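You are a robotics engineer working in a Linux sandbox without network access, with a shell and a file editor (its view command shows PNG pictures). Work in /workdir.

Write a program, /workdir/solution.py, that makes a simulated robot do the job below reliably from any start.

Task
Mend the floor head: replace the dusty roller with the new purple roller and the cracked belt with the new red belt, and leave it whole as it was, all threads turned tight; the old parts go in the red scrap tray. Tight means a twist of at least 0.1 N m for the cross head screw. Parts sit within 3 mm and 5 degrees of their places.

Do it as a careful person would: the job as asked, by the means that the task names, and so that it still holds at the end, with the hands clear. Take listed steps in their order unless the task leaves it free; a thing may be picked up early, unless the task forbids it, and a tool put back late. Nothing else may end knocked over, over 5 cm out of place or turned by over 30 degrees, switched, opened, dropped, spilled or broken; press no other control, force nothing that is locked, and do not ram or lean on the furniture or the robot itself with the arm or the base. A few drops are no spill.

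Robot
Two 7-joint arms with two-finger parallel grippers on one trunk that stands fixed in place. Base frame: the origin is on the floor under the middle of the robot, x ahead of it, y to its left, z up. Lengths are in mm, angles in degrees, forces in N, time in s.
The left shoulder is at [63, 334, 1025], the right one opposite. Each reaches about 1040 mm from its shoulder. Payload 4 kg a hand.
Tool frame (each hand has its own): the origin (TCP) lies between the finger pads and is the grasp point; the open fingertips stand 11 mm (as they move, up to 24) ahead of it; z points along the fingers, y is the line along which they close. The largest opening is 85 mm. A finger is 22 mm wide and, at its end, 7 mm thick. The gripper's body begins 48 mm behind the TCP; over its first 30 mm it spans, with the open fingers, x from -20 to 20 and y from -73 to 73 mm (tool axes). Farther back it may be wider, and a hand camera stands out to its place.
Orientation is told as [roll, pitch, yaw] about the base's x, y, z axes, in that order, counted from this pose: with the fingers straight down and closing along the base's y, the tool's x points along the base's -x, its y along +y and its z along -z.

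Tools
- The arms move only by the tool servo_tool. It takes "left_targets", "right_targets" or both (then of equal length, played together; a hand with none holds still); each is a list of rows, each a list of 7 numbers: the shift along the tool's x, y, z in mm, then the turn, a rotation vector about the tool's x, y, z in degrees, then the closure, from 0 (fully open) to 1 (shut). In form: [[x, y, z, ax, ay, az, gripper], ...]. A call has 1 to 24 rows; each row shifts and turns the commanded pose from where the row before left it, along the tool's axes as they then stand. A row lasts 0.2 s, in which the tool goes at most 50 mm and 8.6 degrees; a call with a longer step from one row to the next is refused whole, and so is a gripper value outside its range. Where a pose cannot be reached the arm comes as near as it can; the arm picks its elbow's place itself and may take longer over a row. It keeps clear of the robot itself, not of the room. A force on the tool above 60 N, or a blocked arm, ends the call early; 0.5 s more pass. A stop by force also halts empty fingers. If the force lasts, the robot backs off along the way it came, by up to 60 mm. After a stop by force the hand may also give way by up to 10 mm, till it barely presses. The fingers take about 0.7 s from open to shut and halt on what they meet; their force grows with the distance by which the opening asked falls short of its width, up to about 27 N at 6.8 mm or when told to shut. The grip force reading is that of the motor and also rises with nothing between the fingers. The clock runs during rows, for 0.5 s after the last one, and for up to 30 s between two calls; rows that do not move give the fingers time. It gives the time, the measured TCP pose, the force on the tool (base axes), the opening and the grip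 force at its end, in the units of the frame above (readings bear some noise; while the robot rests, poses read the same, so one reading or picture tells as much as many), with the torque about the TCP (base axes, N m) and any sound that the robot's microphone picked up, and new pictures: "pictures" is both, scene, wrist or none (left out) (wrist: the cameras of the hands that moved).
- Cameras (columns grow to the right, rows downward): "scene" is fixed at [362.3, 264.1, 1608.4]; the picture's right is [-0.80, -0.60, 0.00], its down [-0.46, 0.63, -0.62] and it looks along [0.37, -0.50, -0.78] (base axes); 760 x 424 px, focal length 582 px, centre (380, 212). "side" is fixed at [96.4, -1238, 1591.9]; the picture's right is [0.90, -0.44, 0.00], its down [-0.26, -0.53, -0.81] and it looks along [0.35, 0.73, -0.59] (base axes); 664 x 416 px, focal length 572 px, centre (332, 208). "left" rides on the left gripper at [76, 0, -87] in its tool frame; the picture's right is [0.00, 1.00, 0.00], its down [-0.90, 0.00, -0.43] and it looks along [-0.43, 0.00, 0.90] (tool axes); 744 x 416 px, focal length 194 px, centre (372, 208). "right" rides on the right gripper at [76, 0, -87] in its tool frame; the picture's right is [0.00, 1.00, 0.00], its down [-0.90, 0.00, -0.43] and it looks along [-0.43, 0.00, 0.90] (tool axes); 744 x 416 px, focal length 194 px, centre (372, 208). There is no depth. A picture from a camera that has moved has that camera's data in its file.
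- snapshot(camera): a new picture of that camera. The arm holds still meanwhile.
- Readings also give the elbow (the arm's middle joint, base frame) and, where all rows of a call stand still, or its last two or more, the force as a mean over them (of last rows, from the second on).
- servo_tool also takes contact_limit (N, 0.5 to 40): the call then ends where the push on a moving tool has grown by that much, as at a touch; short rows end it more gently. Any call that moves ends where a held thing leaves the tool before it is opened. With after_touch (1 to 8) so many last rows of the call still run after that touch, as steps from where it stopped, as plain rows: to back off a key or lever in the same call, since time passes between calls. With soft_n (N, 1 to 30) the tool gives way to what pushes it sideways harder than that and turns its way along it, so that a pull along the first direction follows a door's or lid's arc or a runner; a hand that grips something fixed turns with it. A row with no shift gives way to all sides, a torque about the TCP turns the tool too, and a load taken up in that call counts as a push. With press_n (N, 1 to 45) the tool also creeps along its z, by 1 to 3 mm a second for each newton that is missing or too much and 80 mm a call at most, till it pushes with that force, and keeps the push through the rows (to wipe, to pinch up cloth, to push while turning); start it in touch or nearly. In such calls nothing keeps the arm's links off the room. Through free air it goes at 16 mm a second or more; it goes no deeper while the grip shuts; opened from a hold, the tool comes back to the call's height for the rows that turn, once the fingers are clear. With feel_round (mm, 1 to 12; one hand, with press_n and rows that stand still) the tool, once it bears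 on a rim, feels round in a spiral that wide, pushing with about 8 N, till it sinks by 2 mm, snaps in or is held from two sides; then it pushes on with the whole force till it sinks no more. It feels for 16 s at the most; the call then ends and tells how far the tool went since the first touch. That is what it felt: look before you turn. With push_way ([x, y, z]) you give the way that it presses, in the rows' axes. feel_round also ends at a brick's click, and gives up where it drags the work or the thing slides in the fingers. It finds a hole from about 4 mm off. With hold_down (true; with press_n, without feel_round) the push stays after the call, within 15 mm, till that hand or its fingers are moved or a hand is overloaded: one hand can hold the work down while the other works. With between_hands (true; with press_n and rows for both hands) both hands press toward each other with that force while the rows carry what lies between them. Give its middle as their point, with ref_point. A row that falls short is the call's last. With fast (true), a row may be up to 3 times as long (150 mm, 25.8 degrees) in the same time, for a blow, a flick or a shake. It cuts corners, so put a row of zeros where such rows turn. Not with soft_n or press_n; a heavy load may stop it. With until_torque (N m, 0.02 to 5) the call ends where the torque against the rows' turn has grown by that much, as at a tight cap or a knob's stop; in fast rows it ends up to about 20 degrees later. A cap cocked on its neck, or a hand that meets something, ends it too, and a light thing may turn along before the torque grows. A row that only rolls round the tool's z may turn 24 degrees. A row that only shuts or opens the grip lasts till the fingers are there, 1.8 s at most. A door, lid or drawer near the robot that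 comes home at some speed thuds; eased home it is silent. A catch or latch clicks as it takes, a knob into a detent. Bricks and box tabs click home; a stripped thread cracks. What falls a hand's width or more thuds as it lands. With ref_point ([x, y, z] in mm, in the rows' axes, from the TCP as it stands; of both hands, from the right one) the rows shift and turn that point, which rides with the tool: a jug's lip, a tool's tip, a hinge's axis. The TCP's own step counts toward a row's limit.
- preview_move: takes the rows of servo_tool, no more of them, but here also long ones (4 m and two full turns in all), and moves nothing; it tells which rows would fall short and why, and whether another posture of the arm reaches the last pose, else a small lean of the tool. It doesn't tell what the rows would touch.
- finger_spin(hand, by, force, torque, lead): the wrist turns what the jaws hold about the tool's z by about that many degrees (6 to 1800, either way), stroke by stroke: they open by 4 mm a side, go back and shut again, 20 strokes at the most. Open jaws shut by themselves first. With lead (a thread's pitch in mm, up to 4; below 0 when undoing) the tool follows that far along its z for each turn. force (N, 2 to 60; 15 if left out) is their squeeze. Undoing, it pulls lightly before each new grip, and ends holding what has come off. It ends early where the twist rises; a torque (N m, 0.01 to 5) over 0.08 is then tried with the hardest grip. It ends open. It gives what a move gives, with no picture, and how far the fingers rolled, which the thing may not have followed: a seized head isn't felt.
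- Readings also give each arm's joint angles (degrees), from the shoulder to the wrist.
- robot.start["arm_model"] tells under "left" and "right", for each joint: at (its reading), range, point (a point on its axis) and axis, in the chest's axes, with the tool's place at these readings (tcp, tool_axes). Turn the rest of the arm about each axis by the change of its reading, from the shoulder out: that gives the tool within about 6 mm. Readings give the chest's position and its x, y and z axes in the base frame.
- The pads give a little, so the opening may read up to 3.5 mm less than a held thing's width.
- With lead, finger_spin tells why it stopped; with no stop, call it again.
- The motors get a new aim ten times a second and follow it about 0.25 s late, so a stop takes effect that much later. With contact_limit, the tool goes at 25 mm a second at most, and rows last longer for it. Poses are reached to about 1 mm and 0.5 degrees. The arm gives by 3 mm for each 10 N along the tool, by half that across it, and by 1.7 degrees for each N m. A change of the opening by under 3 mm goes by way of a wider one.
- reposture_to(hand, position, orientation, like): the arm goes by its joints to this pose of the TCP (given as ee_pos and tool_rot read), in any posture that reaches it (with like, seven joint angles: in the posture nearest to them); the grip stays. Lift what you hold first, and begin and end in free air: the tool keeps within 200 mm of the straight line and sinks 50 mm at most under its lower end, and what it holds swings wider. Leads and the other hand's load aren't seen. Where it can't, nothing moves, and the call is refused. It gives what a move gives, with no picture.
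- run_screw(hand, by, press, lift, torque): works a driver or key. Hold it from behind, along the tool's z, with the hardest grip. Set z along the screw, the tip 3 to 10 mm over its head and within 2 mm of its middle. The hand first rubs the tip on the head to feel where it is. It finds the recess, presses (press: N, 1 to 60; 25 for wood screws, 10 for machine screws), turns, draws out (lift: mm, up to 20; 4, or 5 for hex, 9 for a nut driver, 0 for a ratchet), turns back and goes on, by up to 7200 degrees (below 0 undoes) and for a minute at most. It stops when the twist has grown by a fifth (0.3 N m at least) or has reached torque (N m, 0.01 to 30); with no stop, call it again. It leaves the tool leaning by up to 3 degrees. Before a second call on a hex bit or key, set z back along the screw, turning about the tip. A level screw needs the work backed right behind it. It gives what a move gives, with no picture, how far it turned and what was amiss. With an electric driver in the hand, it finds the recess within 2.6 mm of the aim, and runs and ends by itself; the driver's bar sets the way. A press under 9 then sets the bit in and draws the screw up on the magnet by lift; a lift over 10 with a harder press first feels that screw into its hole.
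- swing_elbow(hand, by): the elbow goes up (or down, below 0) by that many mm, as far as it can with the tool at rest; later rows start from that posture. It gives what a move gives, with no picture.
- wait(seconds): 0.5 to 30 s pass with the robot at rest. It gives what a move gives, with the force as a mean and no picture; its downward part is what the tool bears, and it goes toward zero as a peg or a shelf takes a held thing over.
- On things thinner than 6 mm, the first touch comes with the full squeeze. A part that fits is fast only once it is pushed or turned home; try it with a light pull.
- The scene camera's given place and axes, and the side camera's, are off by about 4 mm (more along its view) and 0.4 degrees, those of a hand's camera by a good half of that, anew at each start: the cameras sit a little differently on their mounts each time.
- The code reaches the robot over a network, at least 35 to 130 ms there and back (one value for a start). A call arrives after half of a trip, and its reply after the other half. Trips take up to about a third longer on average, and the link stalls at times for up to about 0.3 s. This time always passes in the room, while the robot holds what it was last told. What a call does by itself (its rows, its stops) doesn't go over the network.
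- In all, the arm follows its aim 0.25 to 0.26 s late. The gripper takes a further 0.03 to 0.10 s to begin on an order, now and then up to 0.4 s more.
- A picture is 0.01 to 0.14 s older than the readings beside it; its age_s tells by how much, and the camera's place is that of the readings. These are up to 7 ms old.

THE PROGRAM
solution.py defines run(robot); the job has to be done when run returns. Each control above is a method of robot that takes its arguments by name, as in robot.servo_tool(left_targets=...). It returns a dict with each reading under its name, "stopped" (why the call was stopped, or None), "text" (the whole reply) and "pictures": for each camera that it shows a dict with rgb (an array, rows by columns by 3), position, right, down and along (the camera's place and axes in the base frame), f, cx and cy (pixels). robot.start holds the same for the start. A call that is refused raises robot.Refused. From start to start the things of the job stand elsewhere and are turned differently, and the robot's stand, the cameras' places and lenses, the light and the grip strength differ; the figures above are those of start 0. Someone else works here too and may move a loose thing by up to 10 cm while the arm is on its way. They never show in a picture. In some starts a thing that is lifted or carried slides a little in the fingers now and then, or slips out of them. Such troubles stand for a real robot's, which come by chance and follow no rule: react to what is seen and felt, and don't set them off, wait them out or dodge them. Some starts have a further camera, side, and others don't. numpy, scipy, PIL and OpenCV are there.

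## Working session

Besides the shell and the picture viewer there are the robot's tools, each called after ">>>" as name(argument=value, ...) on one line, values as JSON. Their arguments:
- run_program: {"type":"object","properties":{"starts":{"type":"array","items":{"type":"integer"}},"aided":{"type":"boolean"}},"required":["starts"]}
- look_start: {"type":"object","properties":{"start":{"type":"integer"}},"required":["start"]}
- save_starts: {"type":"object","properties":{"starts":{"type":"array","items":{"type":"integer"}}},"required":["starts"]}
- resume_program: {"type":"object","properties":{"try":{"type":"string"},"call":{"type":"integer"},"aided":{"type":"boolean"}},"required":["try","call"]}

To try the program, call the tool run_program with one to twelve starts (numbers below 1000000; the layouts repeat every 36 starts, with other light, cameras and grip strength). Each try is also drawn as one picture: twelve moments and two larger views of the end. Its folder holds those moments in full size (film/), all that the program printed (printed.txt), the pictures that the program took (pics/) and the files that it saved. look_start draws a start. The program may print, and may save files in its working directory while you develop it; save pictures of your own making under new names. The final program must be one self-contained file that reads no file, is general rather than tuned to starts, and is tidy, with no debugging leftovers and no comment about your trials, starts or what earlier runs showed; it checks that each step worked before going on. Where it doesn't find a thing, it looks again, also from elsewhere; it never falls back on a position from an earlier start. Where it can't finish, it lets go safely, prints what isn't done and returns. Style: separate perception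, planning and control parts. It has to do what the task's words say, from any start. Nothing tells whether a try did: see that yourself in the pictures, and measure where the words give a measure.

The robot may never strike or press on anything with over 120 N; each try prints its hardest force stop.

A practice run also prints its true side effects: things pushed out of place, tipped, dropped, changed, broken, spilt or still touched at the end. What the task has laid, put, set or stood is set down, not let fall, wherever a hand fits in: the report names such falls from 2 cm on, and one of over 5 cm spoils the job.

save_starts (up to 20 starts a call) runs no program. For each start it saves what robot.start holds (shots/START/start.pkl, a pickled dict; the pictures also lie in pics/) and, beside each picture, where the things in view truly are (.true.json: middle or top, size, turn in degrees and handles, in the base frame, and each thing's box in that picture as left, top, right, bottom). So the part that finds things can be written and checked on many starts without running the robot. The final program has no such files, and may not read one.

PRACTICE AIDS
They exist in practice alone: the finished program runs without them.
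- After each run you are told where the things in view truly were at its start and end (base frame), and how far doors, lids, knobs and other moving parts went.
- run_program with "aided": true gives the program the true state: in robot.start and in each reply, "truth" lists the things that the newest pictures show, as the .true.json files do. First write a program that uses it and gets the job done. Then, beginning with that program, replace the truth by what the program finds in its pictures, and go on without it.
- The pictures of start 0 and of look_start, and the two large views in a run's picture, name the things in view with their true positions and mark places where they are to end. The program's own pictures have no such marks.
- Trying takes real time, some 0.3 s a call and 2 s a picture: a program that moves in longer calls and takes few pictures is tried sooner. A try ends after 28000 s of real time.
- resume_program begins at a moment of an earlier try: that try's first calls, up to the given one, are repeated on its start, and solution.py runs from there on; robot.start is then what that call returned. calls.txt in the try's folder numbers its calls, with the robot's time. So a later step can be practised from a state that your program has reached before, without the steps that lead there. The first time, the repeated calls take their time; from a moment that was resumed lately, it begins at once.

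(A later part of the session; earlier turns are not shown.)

```bash
cd /workdir && cat src/f_job.py
```

```text
# ======================================================================================
# Handling: looking, picking up and setting down
# ======================================================================================

REST = {"left": shift(430, 400, 1050) @ turn(z=90) @ DOWN, "right": shift(500, -480, 1050) @ turn(z=20) @ DOWN}
REST_JOINTS = {"left": [8, 12, 4, 92, -1, 76, 87], "right": [10, 25, 45, 80, -18, 82, -125]}
SURVEYS = [[shift(x, y, 1010) @ turn(y=-6) @ turn(z=yaw) @ DOWN for x, y, yaw in stops] for stops in (
    ((640, -500, 5), (640, -280, 10), (620, -70, 20)),
    ((560, -30, 30), (700, -200, 20), (700, -420, 10), (560, -620, 5)))]
# Yaw, lean about x, lean about y and distance of the views that tie each camera to its hand.
CALIBRATION = {
    "right": ((10, 0, 0, 165), (90, 0, -28, 185), (180, -25, 0, 180), (180, 30, 0, 180), (270, 0, 0, 175)),
    "left": ((0, -20, -30, 200), (90, -35, 0, 180), (180, 0, -25, 190), (240, -25, -25, 205))}
MEETING = shift(-50, 180, 110)
STAGES = {"left": shift(-70, 235, 140), "right": shift(0, 136, 140)}
WAY_TO_TRAY = ((-70, -270), (10, -150), (-80, -50), (10, 60), (-70, 150))
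HOVER = 40.0
PLATE_LIFT = 11.0
ATTEMPTS = 7
TIGHT = 0.16
SCREW_SEARCH = ((0, 0), (0, 0), (1.3, 0), (-1.3, 0), (0, 1.2), (0, -1.2))
STAND_SEARCH = ((0, 0), (2, 0), (-2, 0), (0, 2), (0, -2), (4, 0), (-4, 0))
ROLLER_WIGGLES = ((1.0, 0), (1.5, 2), (1.5, -4), (2.0, 4), (2.5, -6), (2.5, 6))


class Handler:
    """The two hands at the bench."""

    def __init__(self, robot):
        self.link = Link(robot)
        self.left, self.right = Hand(self.link, "left"), Hand(self.link, "right")
        self.bench = None
        self.earlier_views = []

    def look(self, hand, at=None):
        """Take a picture with a hand's camera; at is a held thing that is meant to show in it."""
        blockers = []
        for each in (self.left, self.right):
            boxes = hand_boxes(each.width)[:10 if each is hand else None]
            if each.load and each.load.kind is not at:
                boxes += moved(each.load.kind.solids, each.load.grip)
            blockers += [Box(solid.pose, solid.half + 1.5) for solid in moved(boxes, each.pose)]
        return View(self.link.ask("snapshot", camera=hand.side)["pictures"][hand.side], hand, blockers)

    def travel(self, hand, goal):
        gently = {"pace": 25, "swing": 6} if hand.load else {}
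        hand.move(*self.bench.route(hand.side, hand.aim, goal, hand.body()), **gently)

    def can_travel(self, hand, goal, *further):
        """Whether a hand gets to a goal and on through further poses, with some turn of the wrist to spare."""
        route = [*self.bench.route(hand.side, hand.aim, goal, hand.body()), *further]
        return hand.reaches(*route, route[-1] @ turn(z=10), route[-1] @ turn(z=-10))

    def withdraw(self, hand):
        """Take a hand to its rest, and its arm back into the usual posture if the wrist has flipped over."""
        with suppress(FellShort):
            self.travel(hand, REST[hand.side])
        if np.abs(hand.reading("joint angles") - REST_JOINTS[hand.side]).max() > 70:
            hand.reposture(REST[hand.side], REST_JOINTS[hand.side])

    def survey(self, stops):
        views = []
        for stop in stops:
            self.right.move(shift(z=max(stop[2, 3] - self.right.aim[2, 3], 0)) @ self.right.aim, stop,
                            opening=None if self.right.load else FULL_OPENING)
            views.append(self.look(self.right))
        return views

    def look_down_on(self, points):
        hand, views = self.right, []
        for point in points:
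            self.travel(hand, self.bench.vantage(point, hand.body() + hand_boxes(FULL_OPENING)))
            hand.spread(FULL_OPENING)
            views.append(self.look(hand))
        return views

    def look_at(self, pose, all_round=False):
        """Look at a place from two sides, or from four."""
        asides = [(0, y, 0) for y in sorted((-55, 55), key=lambda y: abs(pose[1, 3] + y - self.right.aim[1, 3]))]
        if all_round:
            asides = [(0, 80, 0), (-80, 0, 0), (0, -80, 0), (110, 0, 0)]
        return self.look_down_on(place(pose) + asides)

    def look_for_changes(self):
        """Take the pictures of the way to the tray once more."""
        hand, views = self.right, []
        for earlier in self.earlier_views:
            self.travel(hand, earlier.tool)
            hand.spread(FULL_OPENING)
            views.append(self.look(hand))
            views[-1].compare(earlier, self.bench.table + HEAD_HEIGHT / 2)
        return views

    def spot(self, kind, views):
        """Note where the views show a thing; tell whether they do."""
        bench = self.bench
        found = locate(views, kind, bench.table, bench.screens(kind), bench.pose(kind), kind.name in bench.fallen)
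        if found is not None:
            self.bench.note(kind, found)
        return found is not None

    def find(self, kind):
        """Look for a thing where it was last seen, then over the whole bench, then from elsewhere."""
        def look_closely():
            return self.spot(kind, self.look_at(self.bench.pose(kind), kind.name in self.bench.fallen))

        last = self.bench.pose(kind)
        if kind.colour == "changed":
            seen = self.spot(kind, self.look_for_changes())
        else:
            seen = last is not None and look_closely() or any(self.spot(kind, self.survey(stops)) for stops in SURVEYS)
            if seen and (last is None or apart(last, self.bench.pose(kind))[0] > 80):
                look_closely()
        if not seen:
            raise Setback(f"the {kind.name} is not to be seen")
        return self.bench.pose(kind)

    def has_moved(self, kind):
        """Whether the right hand, now that it has come near, sees a thing no longer where it was."""
        bench = self.bench
        return not still_there(self.look(self.right), kind, bench.pose(kind), bench.table, bench.solids(kind))

    def take(self, kind, grasps):
        """Shut the right hand on a thing that was just found."""
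        hand, pose = self.right, self.bench.pose(kind)
        for grasp in self.bench.ranked(kind, pose, grasps(pose))[:60]:
            target = pose @ grasp.tool
            start, *way_in = (eased("right", target @ shift(z=-back)) for back in (75, 45, 28, 0))
            if hand.reaches(start, target):
                break
        else:
            raise Setback(f"the {kind.name} is out of reach")
        hand.spread(grasp.opening)
        self.travel(hand, start)
        if kind.name not in self.bench.fallen and self.has_moved(kind):
            raise Setback(f"the {kind.name} is no longer where it was")
        if hand.home_in(*way_in, pace=5, touch=3):
            short = apart(hand.pose, target)[0]
            hand.move(hand.aim @ shift(z=-1), settle=0)
            if short > (12 if kind is PLATE else 9):
                self.bench.failed_grasps.append(target)
                raise Setback(f"something is in the way of the {kind.name}")
        self.bench.failed_grasps.append(target)
        hand.grip(kind, pose, grasp.width)
        self.bench.failed_grasps.pop()
        x, _, z = place(inv(target) @ hand.pose)
        hand.load_pose = hand.pose @ inv(grasp.tool @ canted(-grasp.cant) @ shift(x, 0, z))
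        self.bench.forget(kind)

    def lift(self, hand, height):
        start = hand.aim
        if hand.shove(z=height, pace=4, touch=12):
            name = hand.load.kind.name
            hand.move(start, pace=3, touch=15)
            self.let_go(hand)
            raise Stuck(f"the {name} is stuck")

    def gauge(self, holder, watcher=None):
        """Measure how a hand's load sits in its fingers."""
        kind = holder.load.kind
        found = in_fingers(self.look(watcher or holder, kind), holder)
        if found.share < 0.35:
            raise Setback(f"the {kind.name} does not sit right in the fingers")
        holder.load_pose = found.pose

    def let_go(self, hand, gap=14, back=45):
        """Open the fingers and draw them back from their load."""
        self.bench.note(hand.load.kind, hand.load_pose)
        hand.release(hand.width + gap)
        hand.move(eased(hand.side, hand.aim @ shift(z=-back)), pace=12)

    def set_down_here(self, hand):
        hand.shove(z=self.bench.table - hand.pose[2, 3], pace=2.5, touch=2)
        self.let_go(hand)

    def set_down(self, pose, gap, insist):
        """Lower the right hand's load till it stands and let go; tell whether there was a clear place under it."""
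        hand, target, kind = self.right, self.right.holding_at(pose), self.right.load.kind
        self.travel(hand, shift(z=HOVER) @ target)
        touched = hand.move(shift(z=-10 - 30 * insist) @ target, pace=3, touch=2)
        as_planned = abs(hand.pose[2, 3] - target[2, 3]) < 15
        if not (touched and (as_planned or insist)):
            hand.shove(z=30)
            return False
        self.let_go(hand, gap)
        if not as_planned:
            self.bench.fallen.add(kind.name)
        return True

    def within_reach(self, poses):
        """Those of the first few poses to which the right hand can bring its load."""
        hand = self.right
        return (pose for pose in itertools.islice(poses, 40) if self.can_travel(hand, hand.holding_at(pose)))

    def set_down_at_one_of(self, poses, gap=14):
        """If the load touches down out of turn at a second place too, it only sits askew in the fingers."""
        refused = []
        elsewhere = (pose for pose in poses if all(np.hypot(*apart(pose, other)) > 50 for other in refused))
        for pose in self.within_reach(elsewhere):
            if self.set_down(pose, gap, insist=bool(refused)):
                return
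            refused.append(pose)
        raise Setback(f"there is no room for the {self.right.load.kind.name}")

    def park(self):
        """Leave the right hand's load on the table, after a look at what lies there. The plate stays on the head."""
        kind, grip, _ = self.right.load
        if kind is PLATE:
            self.set_down_here(self.right)
            return
        for other in self.bench.beside_head():
            self.spot(other, self.look_at(self.bench.pose(other)))
        self.set_down_at_one_of(self.bench.parking(kind, grip))

    def pick_up(self, kind, grasps, height):
        """Find a thing and lift it with the right hand, unless that holds it already."""
        if not self.right.load:
            self.find(kind)
            self.take(kind, grasps)
            self.lift(self.right, height)

    def recover(self):
        """After a setback: note what was lost and free empty hands."""
        self.link.act("wait", seconds=1)
        for hand in (self.left, self.right):
            if hand.lost_load:
                self.bench.note_fall(hand.load.kind, hand.load_pose)
                hand.load = None
            if not hand.load and apart(hand.aim, REST[hand.side])[0] > 20:
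                hand.release(hand.width + 8 * (hand.closure == 1))
                with suppress(Setback):
                    hand.move(eased(hand.side, hand.aim @ shift(z=-50)), pace=5, touch=15)
        if not self.left.load and self.bench:
            self.withdraw(self.left)


# ======================================================================================
# The job
# ======================================================================================

class Job(Handler):
    """The steps of the repair. Each one can be begun anew after a setback."""

    def __init__(self, robot):
        super().__init__(robot)
        self.driver_home = None
        self.driving_in = False
        self.tight = [True] * len(SCREW_HEADS)

    def calibrate(self, hand, head, views=()):
        """Look at the head from several sides and fit it together with the camera's mount."""
        views, focus = list(views), apply(head, (-5, 68, 4))
        for yaw, lean_x, lean_y, reach in CALIBRATION[hand.side]:
            tool = (shift(*focus) @ turn(lean_x, lean_y) @ turn(z=yaw) @ DOWN
                    @ shift(*-CAMERA_ON_HAND) @ shift(z=-reach))
            if not overreach(hand.side, tool):
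                self.travel(hand, tool)
                views.append(self.look(hand))
        found = fit(views, HEAD, head, (20, 20, 20, 0, 0, 5), calibrate=True)
        if found.share < 0.6:
            raise Setback("the pictures of the floor head do not agree")
        return found.pose

    def size_up(self):
        """Find the head and the things about it, and tie both cameras to it."""
        for hand in (self.left, self.right):
            hand.reposture(REST[hand.side], REST_JOINTS[hand.side])
        views = []
        for stops in SURVEYS:
            views += self.survey(stops)
            found = search(views, HEAD, range(610, 860, 25))
            if convincing(found):
                break
        else:
            raise Setback("the floor head is not to be seen")
        self.bench = Bench(found.pose)
        self.spot(DRIVER, views)
        self.bench = Bench(self.calibrate(self.right, found.pose, views))
        self.bench.map_table(views)
        self.bench.note(PLATE, self.bench.head @ PLATE_SEAT)
        self.bench.note(COVER, self.bench.head @ COVER_SEAT)
        for kind in (DRIVER, TRAY, ROLLER, BELT):
            self.spot(kind, views)
        self.withdraw(self.right)
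        fix = shift(*(place(self.bench.head) - place(self.calibrate(self.left, self.bench.head))))
        self.left.base_fix, self.left.aim = fix @ self.left.base_fix, fix @ self.left.aim
        self.withdraw(self.left)

    def make_room(self):
        """Lay the new belt aside if it lies where the sole plate is to rest."""
        if not self.right.load:
            self.find(BELT)
            if not self.bench.plate_would_bar_belt():
                return
            self.take(BELT, belt_grasps)
            self.lift(self.right, 45)
        self.park()

    # ---- screws

    def take_driver(self):
        if not self.right.load:
            self.find(DRIVER)
            self.take(DRIVER, driver_grasps)
            if self.driver_home is None:
                self.driver_home = self.right.load_pose
                self.bench.fixtures += moved([DRIVER_STAND], self.driver_home)
            self.lift(self.right, 90)

    def driver_at(self, point):
        """The tool pose that holds the driver upright with its tip at a point of the head's frame."""
        return self.right.holding_at(self.bench.head @ shift(*(point - DRIVER_TIP)))

    def gauge_driver(self):
        """Measure how the driver sits in the fingers; its bit shows best over the yellow cover."""
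        self.travel(self.right, self.driver_at(apply(COVER_SEAT, (-62, -2.5, 22))))
        pose = driver_in_fingers(self.look(self.right, DRIVER), self.right.load_pose)
        if pose is None:
            raise Setback("the screwdriver's bit is not to be seen")
        self.right.load_pose = pose

    def push_way_bar(self):
< truncated lines 323-503 >
...   self.lift(hand, 50)
        self.scrap(26)

    def take_roller(self, kind):
        """No fingers fit beside a roller in the head: the left hand raises it by its pulley for the right one."""
        left, right, head, pose = self.left, self.right, self.bench.head, self.bench.pose(kind)
        if not self.bench.in_channel(pose):
            self.take(kind, roller_grasps)
            return
        end = max(apply(inv(head) @ pose, ROLLER_MIDDLE + [(0, -105, 0), (0, 105, 0)]), key=lambda point: point[1])
        pulley, raised = (head @ shift(*point) @ turn(x=-35) @ turn(z=90) @ DOWN @ shift(z=-16)
                          for point in (end, (-38, end[1] - 4, 34)))
        middle = head @ shift(-38.5, 13, 7) @ turn(x=14)
        hold = middle @ turn(z=90) @ DOWN @ shift(z=-18)
        right.spread(45)
        self.travel(right, shift(y=-40) @ hold @ shift(z=-80))
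        left.spread(42)
        self.travel(left, pulley @ shift(z=-60))
        left.home_in(pulley @ shift(z=-30), pulley, pace=4, touch=5)
        left.grip(kind, pose, 31)
        try:
            if left.move(shift(z=12) @ left.aim, raised, pace=3, touch=25):
                raise Setback(f"the {kind.name} is jammed")
            right.move(hold @ shift(z=-60))
            right.home_in(hold @ shift(z=-30), hold, pace=4, touch=5)
            right.grip(kind, middle @ shift(y=end[1] - 131), ROLLER_WIDTH)
            self.bench.forget(kind)
        except Setback:
            right.move(hold @ shift(z=-60), opening=45)
            left.move(pulley, pace=3, touch=10)
            raise
        finally:
            left.release(45)
        left.move(left.aim @ shift(z=-70), pace=15)
        self.withdraw(left)

    def scrap_roller(self):
        if not self.right.load:
            if OLD_ROLLER.name not in self.bench.fallen:
                self.eye_way_to_tray()
            if not (OLD_ROLLER.name in self.bench.fallen and self.spot(OLD_ROLLER, self.look_for_changes())):
                self.bench.note(OLD_ROLLER, self.bench.head @ ROLLER_SEAT)
            if self.bench.in_tray(OLD_ROLLER):
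                return
            self.take_roller(OLD_ROLLER)
            self.lift(self.right, 50)
        self.scrap(-18)

    # ---- putting together

    def off_seat(self, kind, seat):
        """How a part is seen to sit, as its pose in the frame of its place."""
        target = self.bench.head @ seat
        others = [solid for other, pose in self.bench.things.values()
                  if other.name not in (kind.name, ROLLER.name, BELT.name) for solid in moved(other.solids, pose)]
        found = fit(self.look_at(target), kind, target, (5, 5, 0, 0, 0, 3), others)
        note("seated", kind.name, place(inv(target) @ found.pose), rotvec(inv(target) @ found.pose), found[1:], _tru(kind))
        if not convincing(found):
            raise Setback(f"the {kind.name} is not to be seen in its place")
        return inv(target) @ found.pose

    def press_home(self, kind, seat, spots):
        """Press on spots of a part with shut fingers and check that they lie as low as they should."""
        hand, target = self.right, self.bench.head @ seat
        hand.spread(0)
        for force in (5, 15):
            heights = []
            for spot in spots:
                top = target @ shift(*spot) @ turn(z=90) @ DOWN @ shift(z=-FINGERTIP)
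                hand.move(shift(z=40) @ top)
                hand.move(shift(z=-8) @ top, pace=4, touch=force)
                heights.append(hand.pose[2, 3] - top[2, 3])
                hand.move(shift(z=40) @ top, settle=0)
            note("press heights", kind.name, np.array(heights))
            if max(np.abs(heights)) < 2.5:
                return
        raise Setback(f"the {kind.name} is not down in its place")

    def fetch_roller(self):
        """Get the new roller into the right hand with its square ends level; each new grip lessens its roll."""
        hand = self.right
        for _ in range(4):
            if not hand.load:
                self.find(ROLLER)
                self.take_roller(ROLLER)
                self.lift(hand, 45)
            self.gauge(hand)
            level, roll = unrolled(DOWN @ hand.load.grip)
            hand.load_pose = hand.pose @ DOWN @ level @ turn(y=np.clip(roll, -20, 20))
            if fit_for_slots(hand.load.grip):
                return
            self.park()
        raise Setback("the new roller does not sit right in the fingers")

    def fit_roller(self):
        """Wiggle the roller's ends into their slots till the fingers meet the housing; it slides down from there."""
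        hand, seat = self.right, self.bench.head @ ROLLER_SEAT

        def sunk():
            return hand.load_pose[2, 3] < seat[2, 3] + 24.5

        self.fetch_roller()
        self.travel(hand, hand.holding_at(shift(z=60) @ seat))
        self.fetch_roller()
        hand.move(hand.holding_at(shift(z=50) @ seat), pace=8, swing=3)
        hand.home_in(*(hand.holding_at(seat @ shift(0, 0.3, height)) for height in (42, 34, 16)), pace=2, touch=1.5)
        for radius, roll in ROLLER_WIGGLES:
            if not sunk():
                height = hand.load_pose[2, 3] - seat[2, 3]
                ring = [seat @ shift(radius * np.cos(angle), radius * np.sin(angle), height) @ turn(y=roll)
                        for angle in np.radians(range(0, 400, 40))]
                hand.push((0, 0, -1), 2.5, hand.path(tuple(map(hand.holding_at, ring)), 5, 5), soft_n=3)
                note("roller wiggle", place(inv(seat) @ hand.load_pose))
        hand.press(4, 8, soft_n=1)
        note("roller", place(inv(seat) @ hand.load_pose))
        if not sunk():
            hand.shove(z=25, pace=5)
            raise Setback("the new roller's ends missed their slots")
        self.let_go(hand, gap=3.3)
        self.bench.fallen.add(ROLLER.name)
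        self.press_home(ROLLER, ROLLER_SEAT, [(0, y, ROLLER_WIDTH / 2) for y in (-62, 62)])
        self.bench.note(ROLLER, seat)

    def gauge_belt(self, holder):
        """A pinched belt shows its loop to its own hand's camera, one held by its faces only to the other hand's."""
        watcher, side = (self.left, 1) if holder is self.right else (self.right, -1)
        self.withdraw(watcher)
        self.travel(holder, self.bench.head @ STAGES[holder.side] @ turn(z=180) @ DOWN)
        if holder.pinching:
            self.gauge(holder)
            return
        watcher.spread(40)
        self.travel(watcher, shift(*place(holder.load_pose)) @ attitude(self.bench.head) @ shift(50, 83 * side, -25)
                    @ turn(x=-55 * side) @ DOWN)
        self.gauge(holder, watcher)
        self.withdraw(watcher)

    def pass_belt(self, giver, taker, tools):
        """The taker shuts on the belt's faces in one of some tool poses, told in the belt's frame."""
        belt, giving_hand = giver.load_pose, moved(hand_boxes(giver.width + 12), giver.pose)
        for tool in self.bench.meetings([belt @ tool for tool in tools], giving_hand):
            if self.can_travel(taker, tool @ shift(z=-90), tool):
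                break
        else:
            raise Setback("the hands cannot meet to pass the new belt")
        taker.spread(28)
        self.travel(taker, tool @ shift(z=-90))
        taker.move(tool @ shift(z=-45))
        if taker.home_in(tool, pace=5, touch=3):
            raise Setback("the fingers ran into the new belt")
        taker.grip(BELT, belt, BELT_WIDTH)
        giver.release(giver.width + 12)
        giver.move(giver.aim @ shift(z=-30), giver.aim @ shift(z=-130), pace=20)

    def hand_belt_over(self):
        """The left hand takes the belt by the end that sticks out of the right hand."""
        grip = self.right.load.grip
        holds = belt_end_holds(1 if apply(inv(grip), (0, 0, 20))[0] < -5 else -1)
        yaw = 270 - heading(DOWN @ grip @ holds[0], axis=2)
        self.travel(self.right, self.bench.head @ MEETING @ turn(x=45) @ turn(z=yaw) @ DOWN)
        self.pass_belt(self.right, self.left, holds)

    def take_belt_back(self):
        """The right hand takes the belt by its middle, as it must to push it onto the pulleys."""
        left = self.left
        self.gauge_belt(left)
        yaw = 90 if left.load.grip[2, 0] < 0 else -90
        offer = left.holding_at(self.bench.head @ MEETING @ shift(y=30) @ turn(x=55) @ turn(z=yaw))
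        offers = (offer @ turn(z=roll) for roll in (0, -20, 20, -40, 40))
        self.travel(left, next((tool for tool in offers if self.can_travel(left, tool)), offer))
        self.pass_belt(left, self.right, [shift(8, 0, -9.5) @ turn(z=180) @ DOWN @ shift(z=-FINGERTIP)])

    def fetch_belt(self, above):
        """Get the new belt into the right hand in a measured grip that suits the pulleys."""
        hand = self.right
        if not self.left.load:
            self.pick_up(BELT, belt_grasps, 45)
        for _ in range(3):
            if self.left.load:
                self.take_belt_back()
            self.gauge_belt(hand)
            if hand.load.grip[2, 2] > 0 and not hand.pinching:
                hand.load_pose = hand.load_pose @ turn(x=180)
            if fit_for_pulleys(hand.load.grip) and hand.reaches(hand.holding_at(above)):
                return
            self.hand_belt_over()
        raise Setback("the new belt does not sit right in the fingers")

    def nudge_belt_home(self):
        """Push on both ends of the belt with shut fingertips."""
        hand, seat = self.right, self.bench.head @ BELT_SEAT
        hand.spread(0)
        for x in (-51, 51):
            home = seat @ shift(x, BELT_WIDTH / 2) @ turn(x=-35) @ turn(z=180) @ DOWN @ shift(0, -7, -FINGERTIP)
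            beside = shift(*seat[:3, 1] * 14) @ home
            self.travel(hand, shift(z=45) @ beside)
            hand.home_in(beside, home, pace=3, touch=3)
            hand.move(beside, shift(z=45) @ beside, pace=8)

    def fit_belt(self):
        """Lower the belt beside its pulleys and push it sideways onto them."""
        hand, seat = self.right, self.bench.head @ BELT_SEAT
        above, outward = seat @ shift(0, 17, 45), seat[:3, 1]
        self.fetch_belt(above)
        self.travel(hand, hand.holding_at(above))
        hand.move(hand.holding_at(seat @ shift(y=17)), pace=4, touch=4)
        hand.home_in(*(hand.holding_at(seat @ shift(0, y, 1)) for y in (15, 12.5, 5)), pace=1.5, touch=2)
        hand.push(-outward, 4, [hand.aim] * 4, feel_round=4)
        note("belt", place(inv(seat) @ hand.load_pose), rotvec(inv(seat) @ hand.load_pose))
        out = (inv(seat) @ hand.load_pose)[1, 3]
        if out > 2.5:
            hand.shove(*outward * (17 - out), pace=3)
            hand.shove(z=45, pace=5)
            raise Setback("the new belt does not go onto its pulleys")
        self.bench.note(BELT, hand.load_pose)
        hand.release(13.5)
        hand.shove(*outward * 2)
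        hand.shove(z=50, pace=4)
        sits = self.off_seat(BELT, BELT_SEAT)
        if not in_place(sits):
            self.nudge_belt_home()
            sits = self.off_seat(BELT, BELT_SEAT)
        if not in_place(sits):
            raise Setback("the new belt is not in its place")

    def settle(self, seat, way_down, spots):
        """Let the held part find its place under a light, yielding push, and check that it has."""
        hand, target, kind = self.right, self.bench.head @ seat, self.right.load.kind
        self.gauge(hand)
        tools = [hand.holding_at(target @ shift(0, y, z)) for y, z in way_down]
        hand.move(tools[0], swing=3)
        hand.home_in(*tools[1:], pace=3, touch=3)
        hand.press(8, 10, soft_n=1)
        note("put", place(inv(target) @ hand.load_pose))
        if hand.load_pose[2, 3] > target[2, 3] + 6:
            hand.shove(z=tools[0][2, 3] - hand.pose[2, 3], pace=4)
            raise Setback(f"the {kind.name} did not go down into its place")
        self.let_go(hand)
        self.press_home(kind, seat, spots)
        if not in_place(self.off_seat(kind, seat)):
            raise Setback(f"the {kind.name} is not in its place")
        self.bench.note(kind, target)

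    def put_on_cover(self):
        self.fetch_cover(30)
        self.travel(self.right, self.right.holding_at(self.bench.head @ COVER_SEAT @ shift(0, 3.5, 60)))
        way_down = (3.5, 55), (3.5, 48), (3.5, 18), (0, 15), (0, 12), (0, -2)
        self.settle(COVER_SEAT, way_down, ((-50, 0, 2.5), (50, 0, 2.5)))

    def put_on_plate(self):
        self.carry_plate(PLATE_SEAT)
        self.settle(PLATE_SEAT, ((0, PLATE_LIFT), (0, 9), (0, 7), (0, -2)), ((0, -50, 5), (0, 50, 5)))

    def steps(self):
        return [
            ("find the floor head", self.size_up),
            ("make room behind it", self.make_room),
            ("undo the screws", lambda: self.turn_screws(inward=False)),
            ("take off the sole plate", self.take_off_plate),
            ("take off the belt cover", self.take_off_cover),
            ("scrap the cracked belt", self.scrap_belt),
            ("scrap the dusty roller", self.scrap_roller),
            ("fit the new roller", self.fit_roller),
            ("fit the new belt", self.fit_belt),
            ("put the belt cover back", self.put_on_cover),
            ("put the sole plate back", self.put_on_plate),
            ("tighten the screws", lambda: self.turn_screws(inward=True)),
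            ("put the screwdriver back", self.return_driver),
            ("take the hands clear", lambda: self.withdraw(self.right))]

    # ---- setbacks

    def lay_aside(self):
        """Put down what the right hand holds, so that it can be gripped afresh."""
        self.return_driver()
        if self.right.holds(PLATE, COVER, ROLLER, BELT):
            self.park()

    def attempt(self, step, attempts=ATTEMPTS):
        """Try a step till it works; if it never does, return the last setback."""
        trouble = None
        for count in range(attempts):
            try:
                if count:
                    self.recover()
                if count % 3 == 2:
                    self.lay_aside()
                step()
                return None
            except Setback as setback:
                trouble = setback
        return trouble

    def leave_off(self):
        """Empty both hands and take them clear."""
        if self.left.holds(BELT) and not self.right.load:
            self.take_belt_back()
        self.return_driver()
        if self.right.load:
            self.park()
        for hand in (self.left, self.right):
            if hand.load:
                self.set_down_here(hand)
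            self.withdraw(hand)


def run(robot):
    job = Job(robot)
    steps_left = job.steps()
    while steps_left:
        trouble = job.attempt(steps_left[0][1])
        if trouble:
            if job.bench:
                job.attempt(job.leave_off, attempts=2)
            print(f"Stopped because {trouble}. Not done: {'; '.join(name for name, _ in steps_left)}.")
            return
        steps_left.pop(0)
    print("The floor head is mended.")
```

```bash
cd /workdir && sed -n 322,505p src/f_job.py
```

```text
    def push_way_bar(self):
        """The left fingertips push the bar's green end in while the right hand holds the driver out to them."""
        self.gauge_driver()
        driver = self.bench.head @ shift(-65, 118, 216) @ turn(z=80)
        self.travel(self.right, self.right.holding_at(driver))
        bar = shift(*apply(self.right.load_pose, DRIVER_BAR)) @ attitude(driver)
        far, near, home = (bar @ shift(x=gap) @ turn(y=75) @ DOWN @ shift(z=-FINGERTIP) for gap in (130, 40, 5))
        self.left.move(far, near, opening=0)
        self.left.move(home, pace=2, touch=4, settle=0)
        self.driving_in = "click" in self.link.reply["text"]
        self.left.move(far, REST["left"])
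        if not self.driving_in:
            raise Setback("the driver's way bar did not click over")

    def set_bit(self, point):
        """Lower the bit onto a screw's head."""
        self.gauge_driver()
        above, *way_down = (self.driver_at(point + (0, 0, height)) for height in (14, 8, 3, -9))
        self.travel(self.right, above)
        self.right.home_in(*way_down, point=apply(self.right.load.grip, DRIVER_TIP), pace=2, touch=2)

    def bit_height(self):
        """The height of the bit's tip over the top of a tight screw."""
        return apply(inv(self.bench.head) @ self.right.load_pose, DRIVER_TIP)[2] - SCREW_HEADS[0, 2]

    def undo_screw(self, point, again):
        """Pressing runs the driver; a screw that comes out raises the bit. Tell whether the screw is loose."""
        self.set_bit(point)
        heights = []
        while len(heights) < 3 or heights[-1] - heights[-2] > 0.4:
            self.right.press(10, 7)
            heights.append(self.bit_height())
        note("heights", np.array(heights))
        return heights[-1] - min(heights) > 2 or again and heights[-1] > 0.6

    def tighten_screw(self, point):
        """Run the screw in till the twist rises, which a slow turn of the hand watches for. Tell whether it did."""
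        self.set_bit(point + (0, 0, 5))
        heights = [self.bit_height()]
        for rows in (8, 8, 24, 12):
            twisted = self.right.press(10, rows, swivel=-0.2, until_torque=TIGHT)
            heights.append(self.bit_height())
            note("heights", np.array(heights), twisted)
            if twisted and heights[-1] < 0.5:
                return True
            if len(heights) > 2 and heights[-2] - heights[-1] < 0.5 and not twisted:
                break
        return False

    def turn_screws(self, inward):
        self.take_driver()
        if inward and not self.driving_in:
            self.push_way_bar()
        for number, point in enumerate(SCREW_HEADS):
            for attempt, offset in enumerate(SCREW_SEARCH):
                if self.tight[number] != inward:
                    aim = point + (*offset, 0)
                    self.tight[number] = self.tighten_screw(aim) if inward else not self.undo_screw(aim, attempt > 0)
                    self.right.shove(z=24, pace=6)
            if self.tight[number] != inward:
                raise Setback("a screw does not turn")

    def sink_driver(self, x, y):
        """Let the bit find the stand's hole under a light, yielding push; tell whether it went all the way in."""
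        hand = self.right
        self.gauge_driver()
        target = hand.holding_at(self.driver_home @ shift(x, y))
        self.travel(hand, shift(z=85) @ target)
        hand.home_in(*(shift(z=height) @ target for height in (76, 69, 56)),
                     point=apply(hand.load.grip, DRIVER_TIP), pace=3, touch=2)
        heights = [85, hand.pose[2, 3] - target[2, 3]]
        while 2 < heights[-1] < heights[-2] - 2:
            hand.press(4, 16, soft_n=1)
            heights.append(hand.pose[2, 3] - target[2, 3])
        note("sink", np.array(heights))
        return heights[-1] < 8

    def return_driver(self):
        hand = self.right
        if not hand.holds(DRIVER):
            return
        for offset in STAND_SEARCH:
            if self.sink_driver(*offset):
                self.let_go(hand, gap=30, back=70)
                self.withdraw(hand)
                return
            hand.shove(z=self.driver_home[2, 3] + 85 - hand.load_pose[2, 3], pace=8)
        raise Setback("the screwdriver does not go into its stand")

    # ---- taking apart

    def carry_plate(self, goal):
        """Bring the plate over a place. Its screws ride loose in it, so it is kept level and just clear of the head."""
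        hand, head = self.right, self.bench.head
        if not hand.load:
            self.find(PLATE)
            self.take(PLATE, plate_grasps)
            hand.load_pose = shift(z=hand.pose[2, 3] - PLATE_HOLD - hand.load_pose[2, 3]) @ hand.load_pose
        self.lift(hand, head[2, 3] + PLATE_LIFT - hand.load_pose[2, 3])
        way = (head @ shift(z=PLATE_LIFT - stop[2, 3]) @ stop for stop in (shift(10, -18) @ PLATE_SEAT, goal))
        if hand.move(*map(hand.holding_at, way), pace=5, touch=4):
            self.park()
            raise Setback("the sole plate caught on something")

    def take_off_plate(self):
        """Rest the plate on the back of the head. If it does not come away, the screws are undone once more."""
        if any(self.tight):
            self.turn_screws(inward=False)
        self.return_driver()
        try:
            self.carry_plate(PLATE_REST)
        except Stuck:
            self.tight = [True] * len(SCREW_HEADS)
            raise
        self.park()

    def fetch_cover(self, height):
        """Lift the cover by its handle. One that has fallen over is first stood up, a turn at a time."""
        for _ in range(4):
            self.pick_up(COVER, cover_grasps, height)
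            if self.right.load.grip[2, 2] < -0.8:
                return
            self.park()
            if self.bench.pose(COVER)[2, 2] < 0.8:
                self.bench.fallen.add(COVER.name)
        raise Setback("the belt cover does not stand up")

    def take_off_cover(self):
        self.fetch_cover(55)
        self.park()

    def eye_way_to_tray(self):
        """See where the tray is, and keep the pictures: an old part that falls on the way will show against them."""
        self.earlier_views = self.look_down_on(apply(self.bench.head, [(x, y, 0) for x, y in WAY_TO_TRAY]))
        if not self.spot(TRAY, self.earlier_views[:2]):
            self.find(TRAY)

    def scrap(self, aside):
        """Lay the right hand's load in the tray, after a last look from above it."""
        hand, (kind, grip, _) = self.right, self.right.load

        def places():
            return self.bench.tray_places(kind, grip, aside, hand.load_pose)

        for pose in itertools.islice(self.within_reach(places()), 1):
            self.travel(hand, shift(z=HOVER) @ hand.holding_at(pose))
        if self.has_moved(TRAY):
            note("TRAY MOVED")
            self.find(TRAY)
        self.set_down_at_one_of(places(), gap=7)
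        if kind.name in self.bench.fallen:
            raise Setback(f"the {kind.name} may not lie in the tray")

    def pull_off_belt(self):
        """Hook a fingertip into the narrow gap behind the old belt, pinch the belt and pull it off its pulleys."""
        hand, head = self.right, self.bench.head

        def fingertip_at(y, z, lean=0):
            return head @ shift(1, y, z) @ turn(x=-lean) @ shift(0, 8, FINGERTIP) @ turn(z=180) @ DOWN

        hand.spread(16)
        self.travel(hand, fingertip_at(112, 35, 25))
        hand.home_in(fingertip_at(112, 12, 25))
        hand.move(fingertip_at(112, -12, 25), pace=3, touch=4)
        hand.move(fingertip_at(116, -12, 25), fingertip_at(116, -12), pace=2, swing=3, touch=15)
        hand.move(fingertip_at(116, -33), pace=3, touch=15)
        hand.move(fingertip_at(114, -33), opening=0)
        hand.grip(OLD_BELT, head @ shift(y=3) @ BELT_SEAT, BELT_WIDTH)
        hand.move(fingertip_at(128, -33), pace=2, touch=15)

    def scrap_belt(self):
        hand = self.right
        if not hand.load:
            if OLD_BELT.name in self.bench.fallen:
                self.find(OLD_BELT)
                if self.bench.in_tray(OLD_BELT):
                    return
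                self.take(OLD_BELT, belt_grasps)
            else:
                self.eye_way_to_tray()
                self.pull_off_belt()
            self.lift(hand, 50)
        self.scrap(26)
```

```bash
cd /workdir && for s in 74 89; do echo == $s; grep -n "" runs/067_start$s/log.txt | awk -F: '{ $1=""; print }' | grep -B14 -A2 "the arm was blocked" | cut -c1-200; done; for s in 80 82 83; do echo == $s;  grep -A8 "VIEW 21 " runs/067_start$s/log.txt | cut -c1-160; done
```

```text
== 74
 heights [-2.5 -0.1  1.1  1.1]
 92 r 6  690.5,-190,946.2   0.2,-56.4,-0.3 F 0.2,-0.1,-2.8 M -0.01,-0.01,-0.02 w 42.1  J -17,49,-59,113,-54,-57,-116
 STEP 3 take off the sole plate call 92 t 200.3 real 328
 93 r 6  620.7,-146.1,943.2   0.6,-56.3,-0.4 F -0.1,0.2,-4.5 M 0.04,0.03,-0.01 w 42.1  J -9,47,-61,121,-57,-67,-125
 94 VIEW 21 right
 TIP [ 623.4 -144.9  803.1] [-0.   0.5  0.1] | T 
 95 r 21  825.9,-461.1,950.5   1.2,-56.8,-0.3 F -0.6,-0.3,-3.1 M -0.01,0.02,0 w 42.1  J -37,51,-41,87,-52,-10,-97
 96 r 4 c 824.4,-462.3,942.7   1.2,-56.8,-0.3 F 0.3,0.2,-3.5 M -0.03,0.04,0.03 w 42.1  J -39,52,-42,87,-50,-12,-98
 97 r 4 c 823.4,-461,935.5   1.2,-56.8,-0.3 F 0.2,-0.4,-3.3 M 0.01,-0.03,0.01 w 42.1  J -39,53,-44,88,-48,-13,-98
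 98 r 6 c 824.4,-461.6,922.7   1.2,-56.8,-0.3 F 0.1,0,-3.2 M -0.01,0.04,-0.01 w 42.1  J -40,56,-46,88,-46,-15,-99
 99 r 16 pps 824.4,-461.6,887.8   0.4,-56.1,-0.2 F 0.8,-2,-6.7 M 0.66,-1.12,0.32 w 42.1  J -40,60,-48,88,-42,-19,-99
 100 r 16 pps 829,-454.3,881.9   -6.6,-52.5,-4 F 2.5,2.3,0.7 M 1.28,-1.06,-0.05 w 42.1  J -27,55,-34,86,-56,-25,-101
 101 r 16 pps 829.4,-454,882   -6.1,-50.5,-5.5 F -0.5,-1.3,2.3 M 1.24,-0.97,-0.16 w 42.3  J -24,53,-31,85,-65,-23,-96
 sink [85.  56.5 21.6 15.7 15.8]
 102 r 11  825.6,-453.7,887.7   -4.4,-46.2,-6.9 F 0.3,-0.8,3.8 M 0.27,-0.03,-0.03 w 42.1 row 11  the arm was blocked; the commanded pose is now the measured one J -23,52,-29,81,-89,-21,-74
 SETBACK the right arm was stopped (stopped in row 11 (right hand)  the arm was blocked; the commanded pose is now the measured one)
 103 r 0 s 825.5,-453.7,887.6   -4.4,-46.2,-6.9 F 0.8,-0.4,3.5 M 0.24,-0.11,-0.03 w 42.1  J -23,52,-29,81,-88,-21,-75
 104 l 3  428.8,400,1050.7   -0.3,-0.2,90 F 0.8,0.1,-0.3 M 0.01,-0.03,-0.01 w 85.1  J 5,9,20,95,-3,75,104
== 89
 heights [-2.2  0.1  1.1  1.1]
 92 r 6  689,-188.5,946.1   -0.2,-56,0.3 F 1.1,-0.3,-2.8 M 0,0.04,-0.02 w 42.1  J -17,49,-59,112,-55,-57,-115
 STEP 3 take off the sole plate call 92 t 196.1 real 299
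 93 r 6  618.3,-146.2,941.5   -0.2,-55.9,0.1 F 0.2,0,-3.3 M 0.01,0.01,0.02 w 42.1  J -9,47,-61,121,-58,-67,-124
 94 VIEW 21 right
 TIP [ 623.1 -146.   802.8] [-0.  -0.1 -0.1] | T 
 95 r 21  822.6,-459.6,949.1   0.2,-55.5,-0.4 F -0.7,-0.1,-3.3 M 0.02,-0.01,0.02 w 42.1  J -36,50,-39,87,-59,-11,-92
 96 r 4 c 825,-461.3,941.2   0.1,-55.5,-0.4 F -0.1,-0.2,-3.1 M 0.04,0.03,0.04 w 42.1  J -37,51,-40,87,-57,-12,-93
 97 r 4 c 824.2,-460.9,933.8   0.1,-55.5,-0.3 F 0.1,-0.4,-2.9 M 0,0,0.02 w 42.1  J -37,53,-42,87,-55,-13,-93
 98 r 6 c 824.7,-460.5,920   0.2,-55.5,-0.4 F -0.1,0.4,-3.2 M 0.01,0,0.01 w 42.1  J -38,55,-44,87,-52,-16,-94
 99 r 16 pps 825,-460.1,885.7   0.1,-55.6,-0.2 F 0.5,1.3,-0.1 M -0.35,0.35,-0.2 w 42.1  J -40,61,-48,88,-44,-20,-97
 100 r 16 pps 828.4,-453.8,880.7   -6.8,-52.4,-5.1 F 2.1,1.2,3.8 M 1.21,-1.26,0.07 w 42.5  J -28,56,-39,86,-58,-29,-98
 101 r 16 pps 828.7,-453.6,880.7   -6.5,-50.6,-5.8 F 0.6,-1.2,0.9 M 1.2,-1.54,0.08 w 42.5  J -27,55,-37,85,-65,-28,-93
 sink [85.  55.3 21.  16.  16. ]
 102 r 11  826.2,-453.5,885.1   -4.5,-46.3,-7.6 F 1.2,-1.4,0.3 M 0.21,-0.05,-0.01 w 42.3 row 11  the arm was blocked; the commanded pose is now the measured one J -26,54,-35,81,-84,-26,-76
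 SETBACK the right arm was stopped (stopped in row 11 (right hand)  the arm was blocked; the commanded pose is now the measured one)
 103 r 0 s 826.1,-453.5,885.1   -4.5,-46.4,-7.6 F 1.8,-2.2,2 M 0.22,-0.13,-0.02 w 42.3  J -26,54,-35,81,-84,-26,-76
 104 l 3  428.4,399.4,1050.3   0.2,-0.2,90.2 F -0.3,-0.1,0.2 M 0.03,0.02,0.02 w 85.4  J 4,9,18,95,-3,75,104
== 80
94 VIEW 21 right
TIP [ 623.2 -145.8  801.9] [ 0.2 -0.1  0.2] | T 
95 r 21  820.6,-459,950.3   -0.1,-56.1,-0.1 F -0.1,0.3,-3.2 M 0.01,0.01,0 w 42.0  J -37,50,-41,88,-56,-12,-94
96 r 4 c 822.8,-459.8,942   -0.1,-56.1,0 F 0.9,0.3,-2.6 M 0.01,0.03,0.02 w 42.0  J -38,52,-42,88,-54,-13,-94
97 r 4 c 821.2,-459.8,935.1   -0.1,-56.1,-0.1 F -0.4,-0.5,-3.3 M 0.03,0.02,-0.02 w 42.0  J -39,53,-44,88,-52,-15,-95
98 r 6 c 821.2,-459,922.3   -0.2,-56.2,0 F 0.5,-0.2,-1.9 M 0.01,0.07,0.01 w 42.0  J -39,55,-46,89,-49,-17,-96
99 r 16 pps 821.4,-459.4,886   -0.1,-56.3,-0.1 F -0.3,1.2,-2.6 M -0.13,0.03,-0.08 w 42.0  J -41,61,-50,89,-41,-22,-98
100 r 16 pps 820.9,-459.3,865.7   -0.7,-56.3,0.4 F 0.8,-1.5,2 M -0.14,-0.11,-0.03 w 42.0  J -42,64,-51,90,-38,-24,-99
sink [85.  56.4 20.1 -0.2]
== 82
94 VIEW 21 right
TIP [ 623.3 -145.6  803.7] [-0.   0.1  0.1] | T 
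95 r 21  825.9,-460.4,952.2   -0.5,-56.9,0.6 F -0.3,-0.6,-3.5 M -0.02,0.02,-0.04 w 42.1  J -36,50,-40,87,-51,-11,-99
96 r 5 c 825.3,-458.2,940.6   -0.4,-56.9,0.6 F 0,-0.5,-3.1 M 0.01,0.01,0.05 w 42.1  J -37,52,-42,88,-48,-14,-100
97 r 3 c 826.4,-459.1,935   -0.5,-56.9,0.6 F 0.4,-0.4,-2.7 M -0.01,-0.01,0 w 42.1  J -38,53,-43,88,-47,-14,-100
98 r 6 c 825.8,-458.2,922.9   -0.5,-56.9,0.7 F 1.1,-0.9,-2.3 M 0.06,0,0.01 w 42.1  J -39,55,-44,88,-45,-16,-100
99 r 16 pps 825.9,-458.2,920.2   -0.6,-57,0.8 F -0.6,-1.4,-0.3 M -0.04,-0.02,0.01 w 42.1  J -39,56,-45,88,-44,-17,-100
100 r 16 pps 825.7,-458.1,920.2   -0.7,-57,0.8 F -0.5,-0.3,0.5 M -0.04,-0.01,0.01 w 42.1  J -39,56,-45,88,-44,-17,-100
sink [85.  56.7 54.  54. ]
== 83
95 VIEW 21 right
TIP [ 620.5 -146.1  803.2] [0.1 0.5 0.1] | T 
96 r 21  822.9,-461.2,950.2   -0.5,-56.9,0.7 F -0.4,0.5,-3.5 M -0.01,-0.03,0 w 42.1  J -38,51,-43,88,-53,-13,-95
97 r 4 c 826.1,-459.5,942.8   -0.5,-56.9,0.7 F -0.4,-0.6,-4.1 M 0.01,0.02,-0.03 w 42.1  J -38,53,-44,87,-51,-14,-95
98 r 4 c 825.2,-459.9,935.6   -0.5,-56.9,0.7 F 0.5,0,-3.3 M -0.01,-0.03,0.02 w 42.1  J -39,54,-45,88,-50,-16,-96
99 r 6 c 825.1,-459.2,922.1   -0.5,-56.9,0.7 F -0.6,-0.5,-2.7 M -0.01,0.01,0.01 w 42.1  J -40,56,-47,88,-47,-18,-97
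100 r 16 pps 825.1,-458.6,919.7   -0.6,-57,0.8 F -0.1,-0.6,-0.4 M -0.01,0.01,-0.01 w 42.1  J -40,57,-47,88,-46,-18,-97
101 r 16 pps 825.1,-458.6,919.7   -0.6,-57,0.7 F 0.5,-0.9,1.4 M -0.01,-0.03,0 w 42.1  J -40,57,-47,88,-46,-18,-97
sink [85.  56.1 53.7 53.7]
```

```bash
cd /workdir && grep -H "^sink" runs/067_*/log.txt; echo; grep -n -A24 "def return_driver" /tmp/src_064/f_job.py; for d in runs/064_*; do echo $d $(awk '/STEP 3 /{f=1} /STEP 4 /{f=0} /STEP 12 /{f=1} /STEP 13 /{f=0} f&&/^TIP/{n++} END{print n}' $d/log.txt); done
```

```text
runs/067_start56/log.txt:sink [85.  56.1 15.7  0.1]
runs/067_start74/log.txt:sink [85.  56.5 21.6 15.7 15.8]
runs/067_start79/log.txt:sink [85.  55.9 24.3  0.1]
runs/067_start79/log.txt:sink [85.  55.7 18.   0.6]
runs/067_start80/log.txt:sink [85.  56.4 20.1 -0.2]
runs/067_start80/log.txt:sink [85.  55.5 18.7  0. ]
runs/067_start82/log.txt:sink [85.  56.7 54.  54. ]
runs/067_start82/log.txt:sink [85.  55.8 29.5 -0.1]
runs/067_start82/log.txt:sink [85.  55.8 53.6 53.6]
runs/067_start82/log.txt:sink [85.  58.9 53.5 53.1]
runs/067_start82/log.txt:sink [85.  54.5 21.8 -0.2]
runs/067_start83/log.txt:sink [85.  56.1 53.7 53.7]
runs/067_start83/log.txt:sink [85.  55.9 30.5  0.4]
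runs/067_start83/log.txt:sink [85.  55.4 19.7 -0.7]
runs/067_start87/log.txt:sink [85.  56.3 20.7  0.4]
runs/067_start87/log.txt:sink [85.  56.  19.1  0.2]
runs/067_start88/log.txt:sink [85.  57.  21.9 -0.3]
runs/067_start88/log.txt:sink [85.  55.9 18.6 -0.6]
runs/067_start89/log.txt:sink [85.  55.3 21.  16.  16. ]
runs/067_start90/log.txt:sink [85.  56.1 19.9 -0.4]
runs/067_start90/log.txt:sink [85.  56.3 29.7  1.1]
runs/067_start97/log.txt:sink [85.  56.1 20.2  1.3]

374:    def return_driver(self):
375-        hand = self.right
376-        if not hand.holds(DRIVER):
377-            return
378-        for x, y in ((0, 0), (2, 0), (-2, 0), (0, 2), (0, -2), (4, 0), (-4, 0)):
379-            self.gauge_driver()
380-            target = hand.holding_at(self.driver_home @ shift(x, y))
381-            self.travel(hand, shift(z=85) @ target)
382-            hand.home_in(*(shift(z=height) @ target for height in (76, 68, -2)),
383-                         point=apply(hand.load.grip, DRIVER_TIP), pace=4, touch=5)
384-            if 3 < hand.pose[2, 3] - target[2, 3] < 45:
385-                hand.press(4, 16, soft_n=1)
386-            if hand.pose[2, 3] < target[2, 3] + 8:
387-                self.let_go(hand, gap=30, back=70)
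388-                self.withdraw(hand)
389-                return
390-            hand.move(shift(z=85) @ target, pace=8)
391-        raise Setback("the screwdriver does not go into its stand")
392-
393-    # ---- taking apart
394-
395-    def carry_plate(self, goal):
396-        """Bring the plate over a place. Its screws ride loose in it, so it is kept level and just clear of the head."""
397-        hand, head = self.right, self.bench.head
398-        if not hand.load:
runs/064_start52 4
runs/064_start53 4
runs/064_start57 2
runs/064_start58 2
runs/064_start59 6
runs/064_start64 3
runs/064_start65 2
runs/064_start66 2
runs/064_start67 9
runs/064_start68 2
runs/064_start69 2
runs/064_start71 4
```

```bash
cd /workdir && cat src/e_control.py
```

```text
# ======================================================================================
# Control
# ======================================================================================

# grip is the held thing's pose in the tool frame.
Load = namedtuple("Load", "kind grip width")


class Setback(Exception):
    """A step did not work; it may be tried again."""


class Stuck(Setback):
    """A gripped thing does not come away."""


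class FellShort(Setback):
    """An arm has not got to a pose."""


class Link:
    """The robot with its newest readings."""

    def __init__(self, robot):
        self.robot = robot
        self.reply = robot.start

    def ask(self, control, **arguments):
        try:
            return getattr(self.robot, control)(**arguments)
        except self.robot.Refused as refusal:
            raise Setback(f"the robot refused a call ({refusal})") from None

    def act(self, control, **arguments):
        self.reply = self.ask(control, **arguments)
        return self.reply


class Hand:
    """One arm. Its rows are relative to the commanded pose, so that pose is tracked as the aim."""

    def __init__(self, link, side):
        self.link, self.side = link, side
        self.mount_fix, self.base_fix = np.eye(4), np.eye(4)
        self.aim = self.pose
        self.closure = 1 - min(self.width, FULL_OPENING) / FULL_OPENING
        self.load = None
        self.strained = False

    def reading(self, name):
        return np.array(self.link.reply[f"{self.side}_{name}"], float)

    @property
    def pose(self):
        roll, pitch, yaw = self.reading("tool_rot")
        return self.base_fix @ shift(*self.reading("ee_pos")) @ turn(z=yaw) @ turn(y=pitch) @ turn(x=roll) @ DOWN

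    @property
    def width(self):
        return max(float(self.reading("gripper_width")), 0.0)

    @property
    def load_pose(self):
        return self.pose @ self.load.grip

    @load_pose.setter
    def load_pose(self, pose):
        self.load = self.load._replace(grip=inv(self.pose) @ pose)

    @property
    def lost_load(self):
        return self.load is not None and self.width < 0.5 * self.load.width

    @property
    def pinching(self):
        """Whether the fingers hold a belt by the edge, with its loop facing the hand."""
        return self.holds(BELT) and abs(self.load.grip[2, 1]) > 0.7

    def holds(self, *kinds):
        return self.load is not None and any(self.load.kind is kind for kind in kinds)

    def body(self):
        """The hand and its load as boxes in the tool frame."""
        return hand_boxes(self.width) + (moved(self.load.kind.solids, self.load.grip) if self.load else [])

    def holding_at(self, pose):
        """The tool pose that brings the load to a pose."""
        return pose @ inv(self.load.grip)

    def rows(self, poses):
        moves = [inv(a) @ b for a, b in zip([self.aim] + poses, poses)]
        return {f"{self.side}_targets": [[*map(float, place(move)), *map(float, rotvec(move)), float(self.closure)]
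                                         for move in moves]}

    def path(self, targets, pace, swing):
        legs = [steps(a, b, pace, swing) for a, b in zip((self.aim,) + targets, targets) if max(apart(a, b)) > 0.01]
        return list(itertools.chain(*legs)) or [targets[-1]]

    def reaches(self, *targets):
        preview = self.link.ask("preview_move", **self.rows(self.path(targets, 250, 45)))
        return "every row is in reach" in preview["text"]

    def play(self, poses, **options):
        """Run up to 24 rows; tell whether they were ended early."""
        start = self.aim
        reply = self.link.act("servo_tool", **self.rows(poses), **options)
        stopped, text = bool(reply["stopped"]), reply["text"]
        if "on the row's line" in text:
            line = [pose for a, b in zip([start] + poses, poses) for pose in [a] + steps(a, b, 0.2, 0.2)]
            self.aim = min(line, key=lambda pose: np.hypot(*apart(pose, self.pose)))
        elif stopped or "out of reach" in text or "press_n" in options:
            self.aim, self.strained = self.pose, "press_n" in options
        elif self.strained:
            self.aim, self.strained = self.pose, False
        else:
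            self.aim = poses[-1]
        if self.load and ("left the tool" in text or self.lost_load):
            raise Setback(f"the {self.load.kind.name} slipped out of the fingers")
        if "out of reach" in text:
            raise FellShort(f"the {self.side} arm fell short of a pose")
        if stopped and not options:
            raise Setback(f"the {self.side} arm was stopped ({reply['stopped']})")
        return stopped

    def move(self, *targets, pace=40.0, swing=8.0, touch=None, opening=None, settle=2):
        """Go through poses at a pace in mm a row; with touch (N), stop at a contact and tell whether there was one."""
        if opening is not None:
            self.closure = 1 - opening / FULL_OPENING
        poses = self.path(targets, pace, swing)
        poses += [poses[-1]] * settle
        options = {"contact_limit": touch} if touch else {}
        return any(self.play(poses[i:i + 24], **options) for i in range(0, len(poses), 24))

    def shove(self, x=0.0, y=0.0, z=0.0, **options):
        """Move along the base's axes."""
        return self.move(shift(x, y, z) @ self.aim, **options)

    def home_in(self, *targets, point=(0.0, 0.0, FINGERTIP), **options):
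        """Go through poses one by one, each time taking out what a point of the tool has missed its place by."""
        for target in targets:
            self.aim = shift(*(apply(self.pose, point) - apply(self.aim, point))) @ self.aim
            if self.move(target, settle=1, **options):
                return True
        return False

    def push(self, way, force, poses, **options):
        """Keep up a push in a direction while going through poses."""
        return self.play(poses, press_n=force, push_way=[*map(float, self.aim[:3, :3].T @ way)], **options)

    def press(self, force, rows, swivel=0.0, **options):
        """Push down for some rows, each of which may turn the tool about the vertical."""
        poses = [shift(*place(self.aim)) @ turn(z=swivel * (row + 1)) @ attitude(self.aim) for row in range(rows)]
        return self.push((0, 0, -1), force, poses, **options)

    def reposture(self, pose, joints):
        """Go by the joints to an upright pose, in the posture nearest to some joint angles."""
        self.link.act("reposture_to", hand=self.side, position=[*map(float, place(pose))],
                      orientation=[0.0, 0.0, float(heading(pose @ DOWN))], like=joints)
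        self.aim = self.pose

    def grip(self, kind, pose, width):
        """Shut the fingers on a thing of a known width."""
        self.move(self.aim, opening=0, settle=1)
        if not -min(3.5, width / 2) < self.width - width < 3.5:
            raise Setback(f"the fingers missed the {kind.name}")
        self.load = Load(kind, inv(self.pose) @ pose, self.width)

    def spread(self, opening):
        """Set the opening of empty fingers."""
        if not self.load and abs(self.width - min(opening, FULL_OPENING)) > 1:
            self.move(self.aim, opening=min(opening, FULL_OPENING), settle=0)

    def release(self, opening):
        self.load = None
        self.spread(opening)
```

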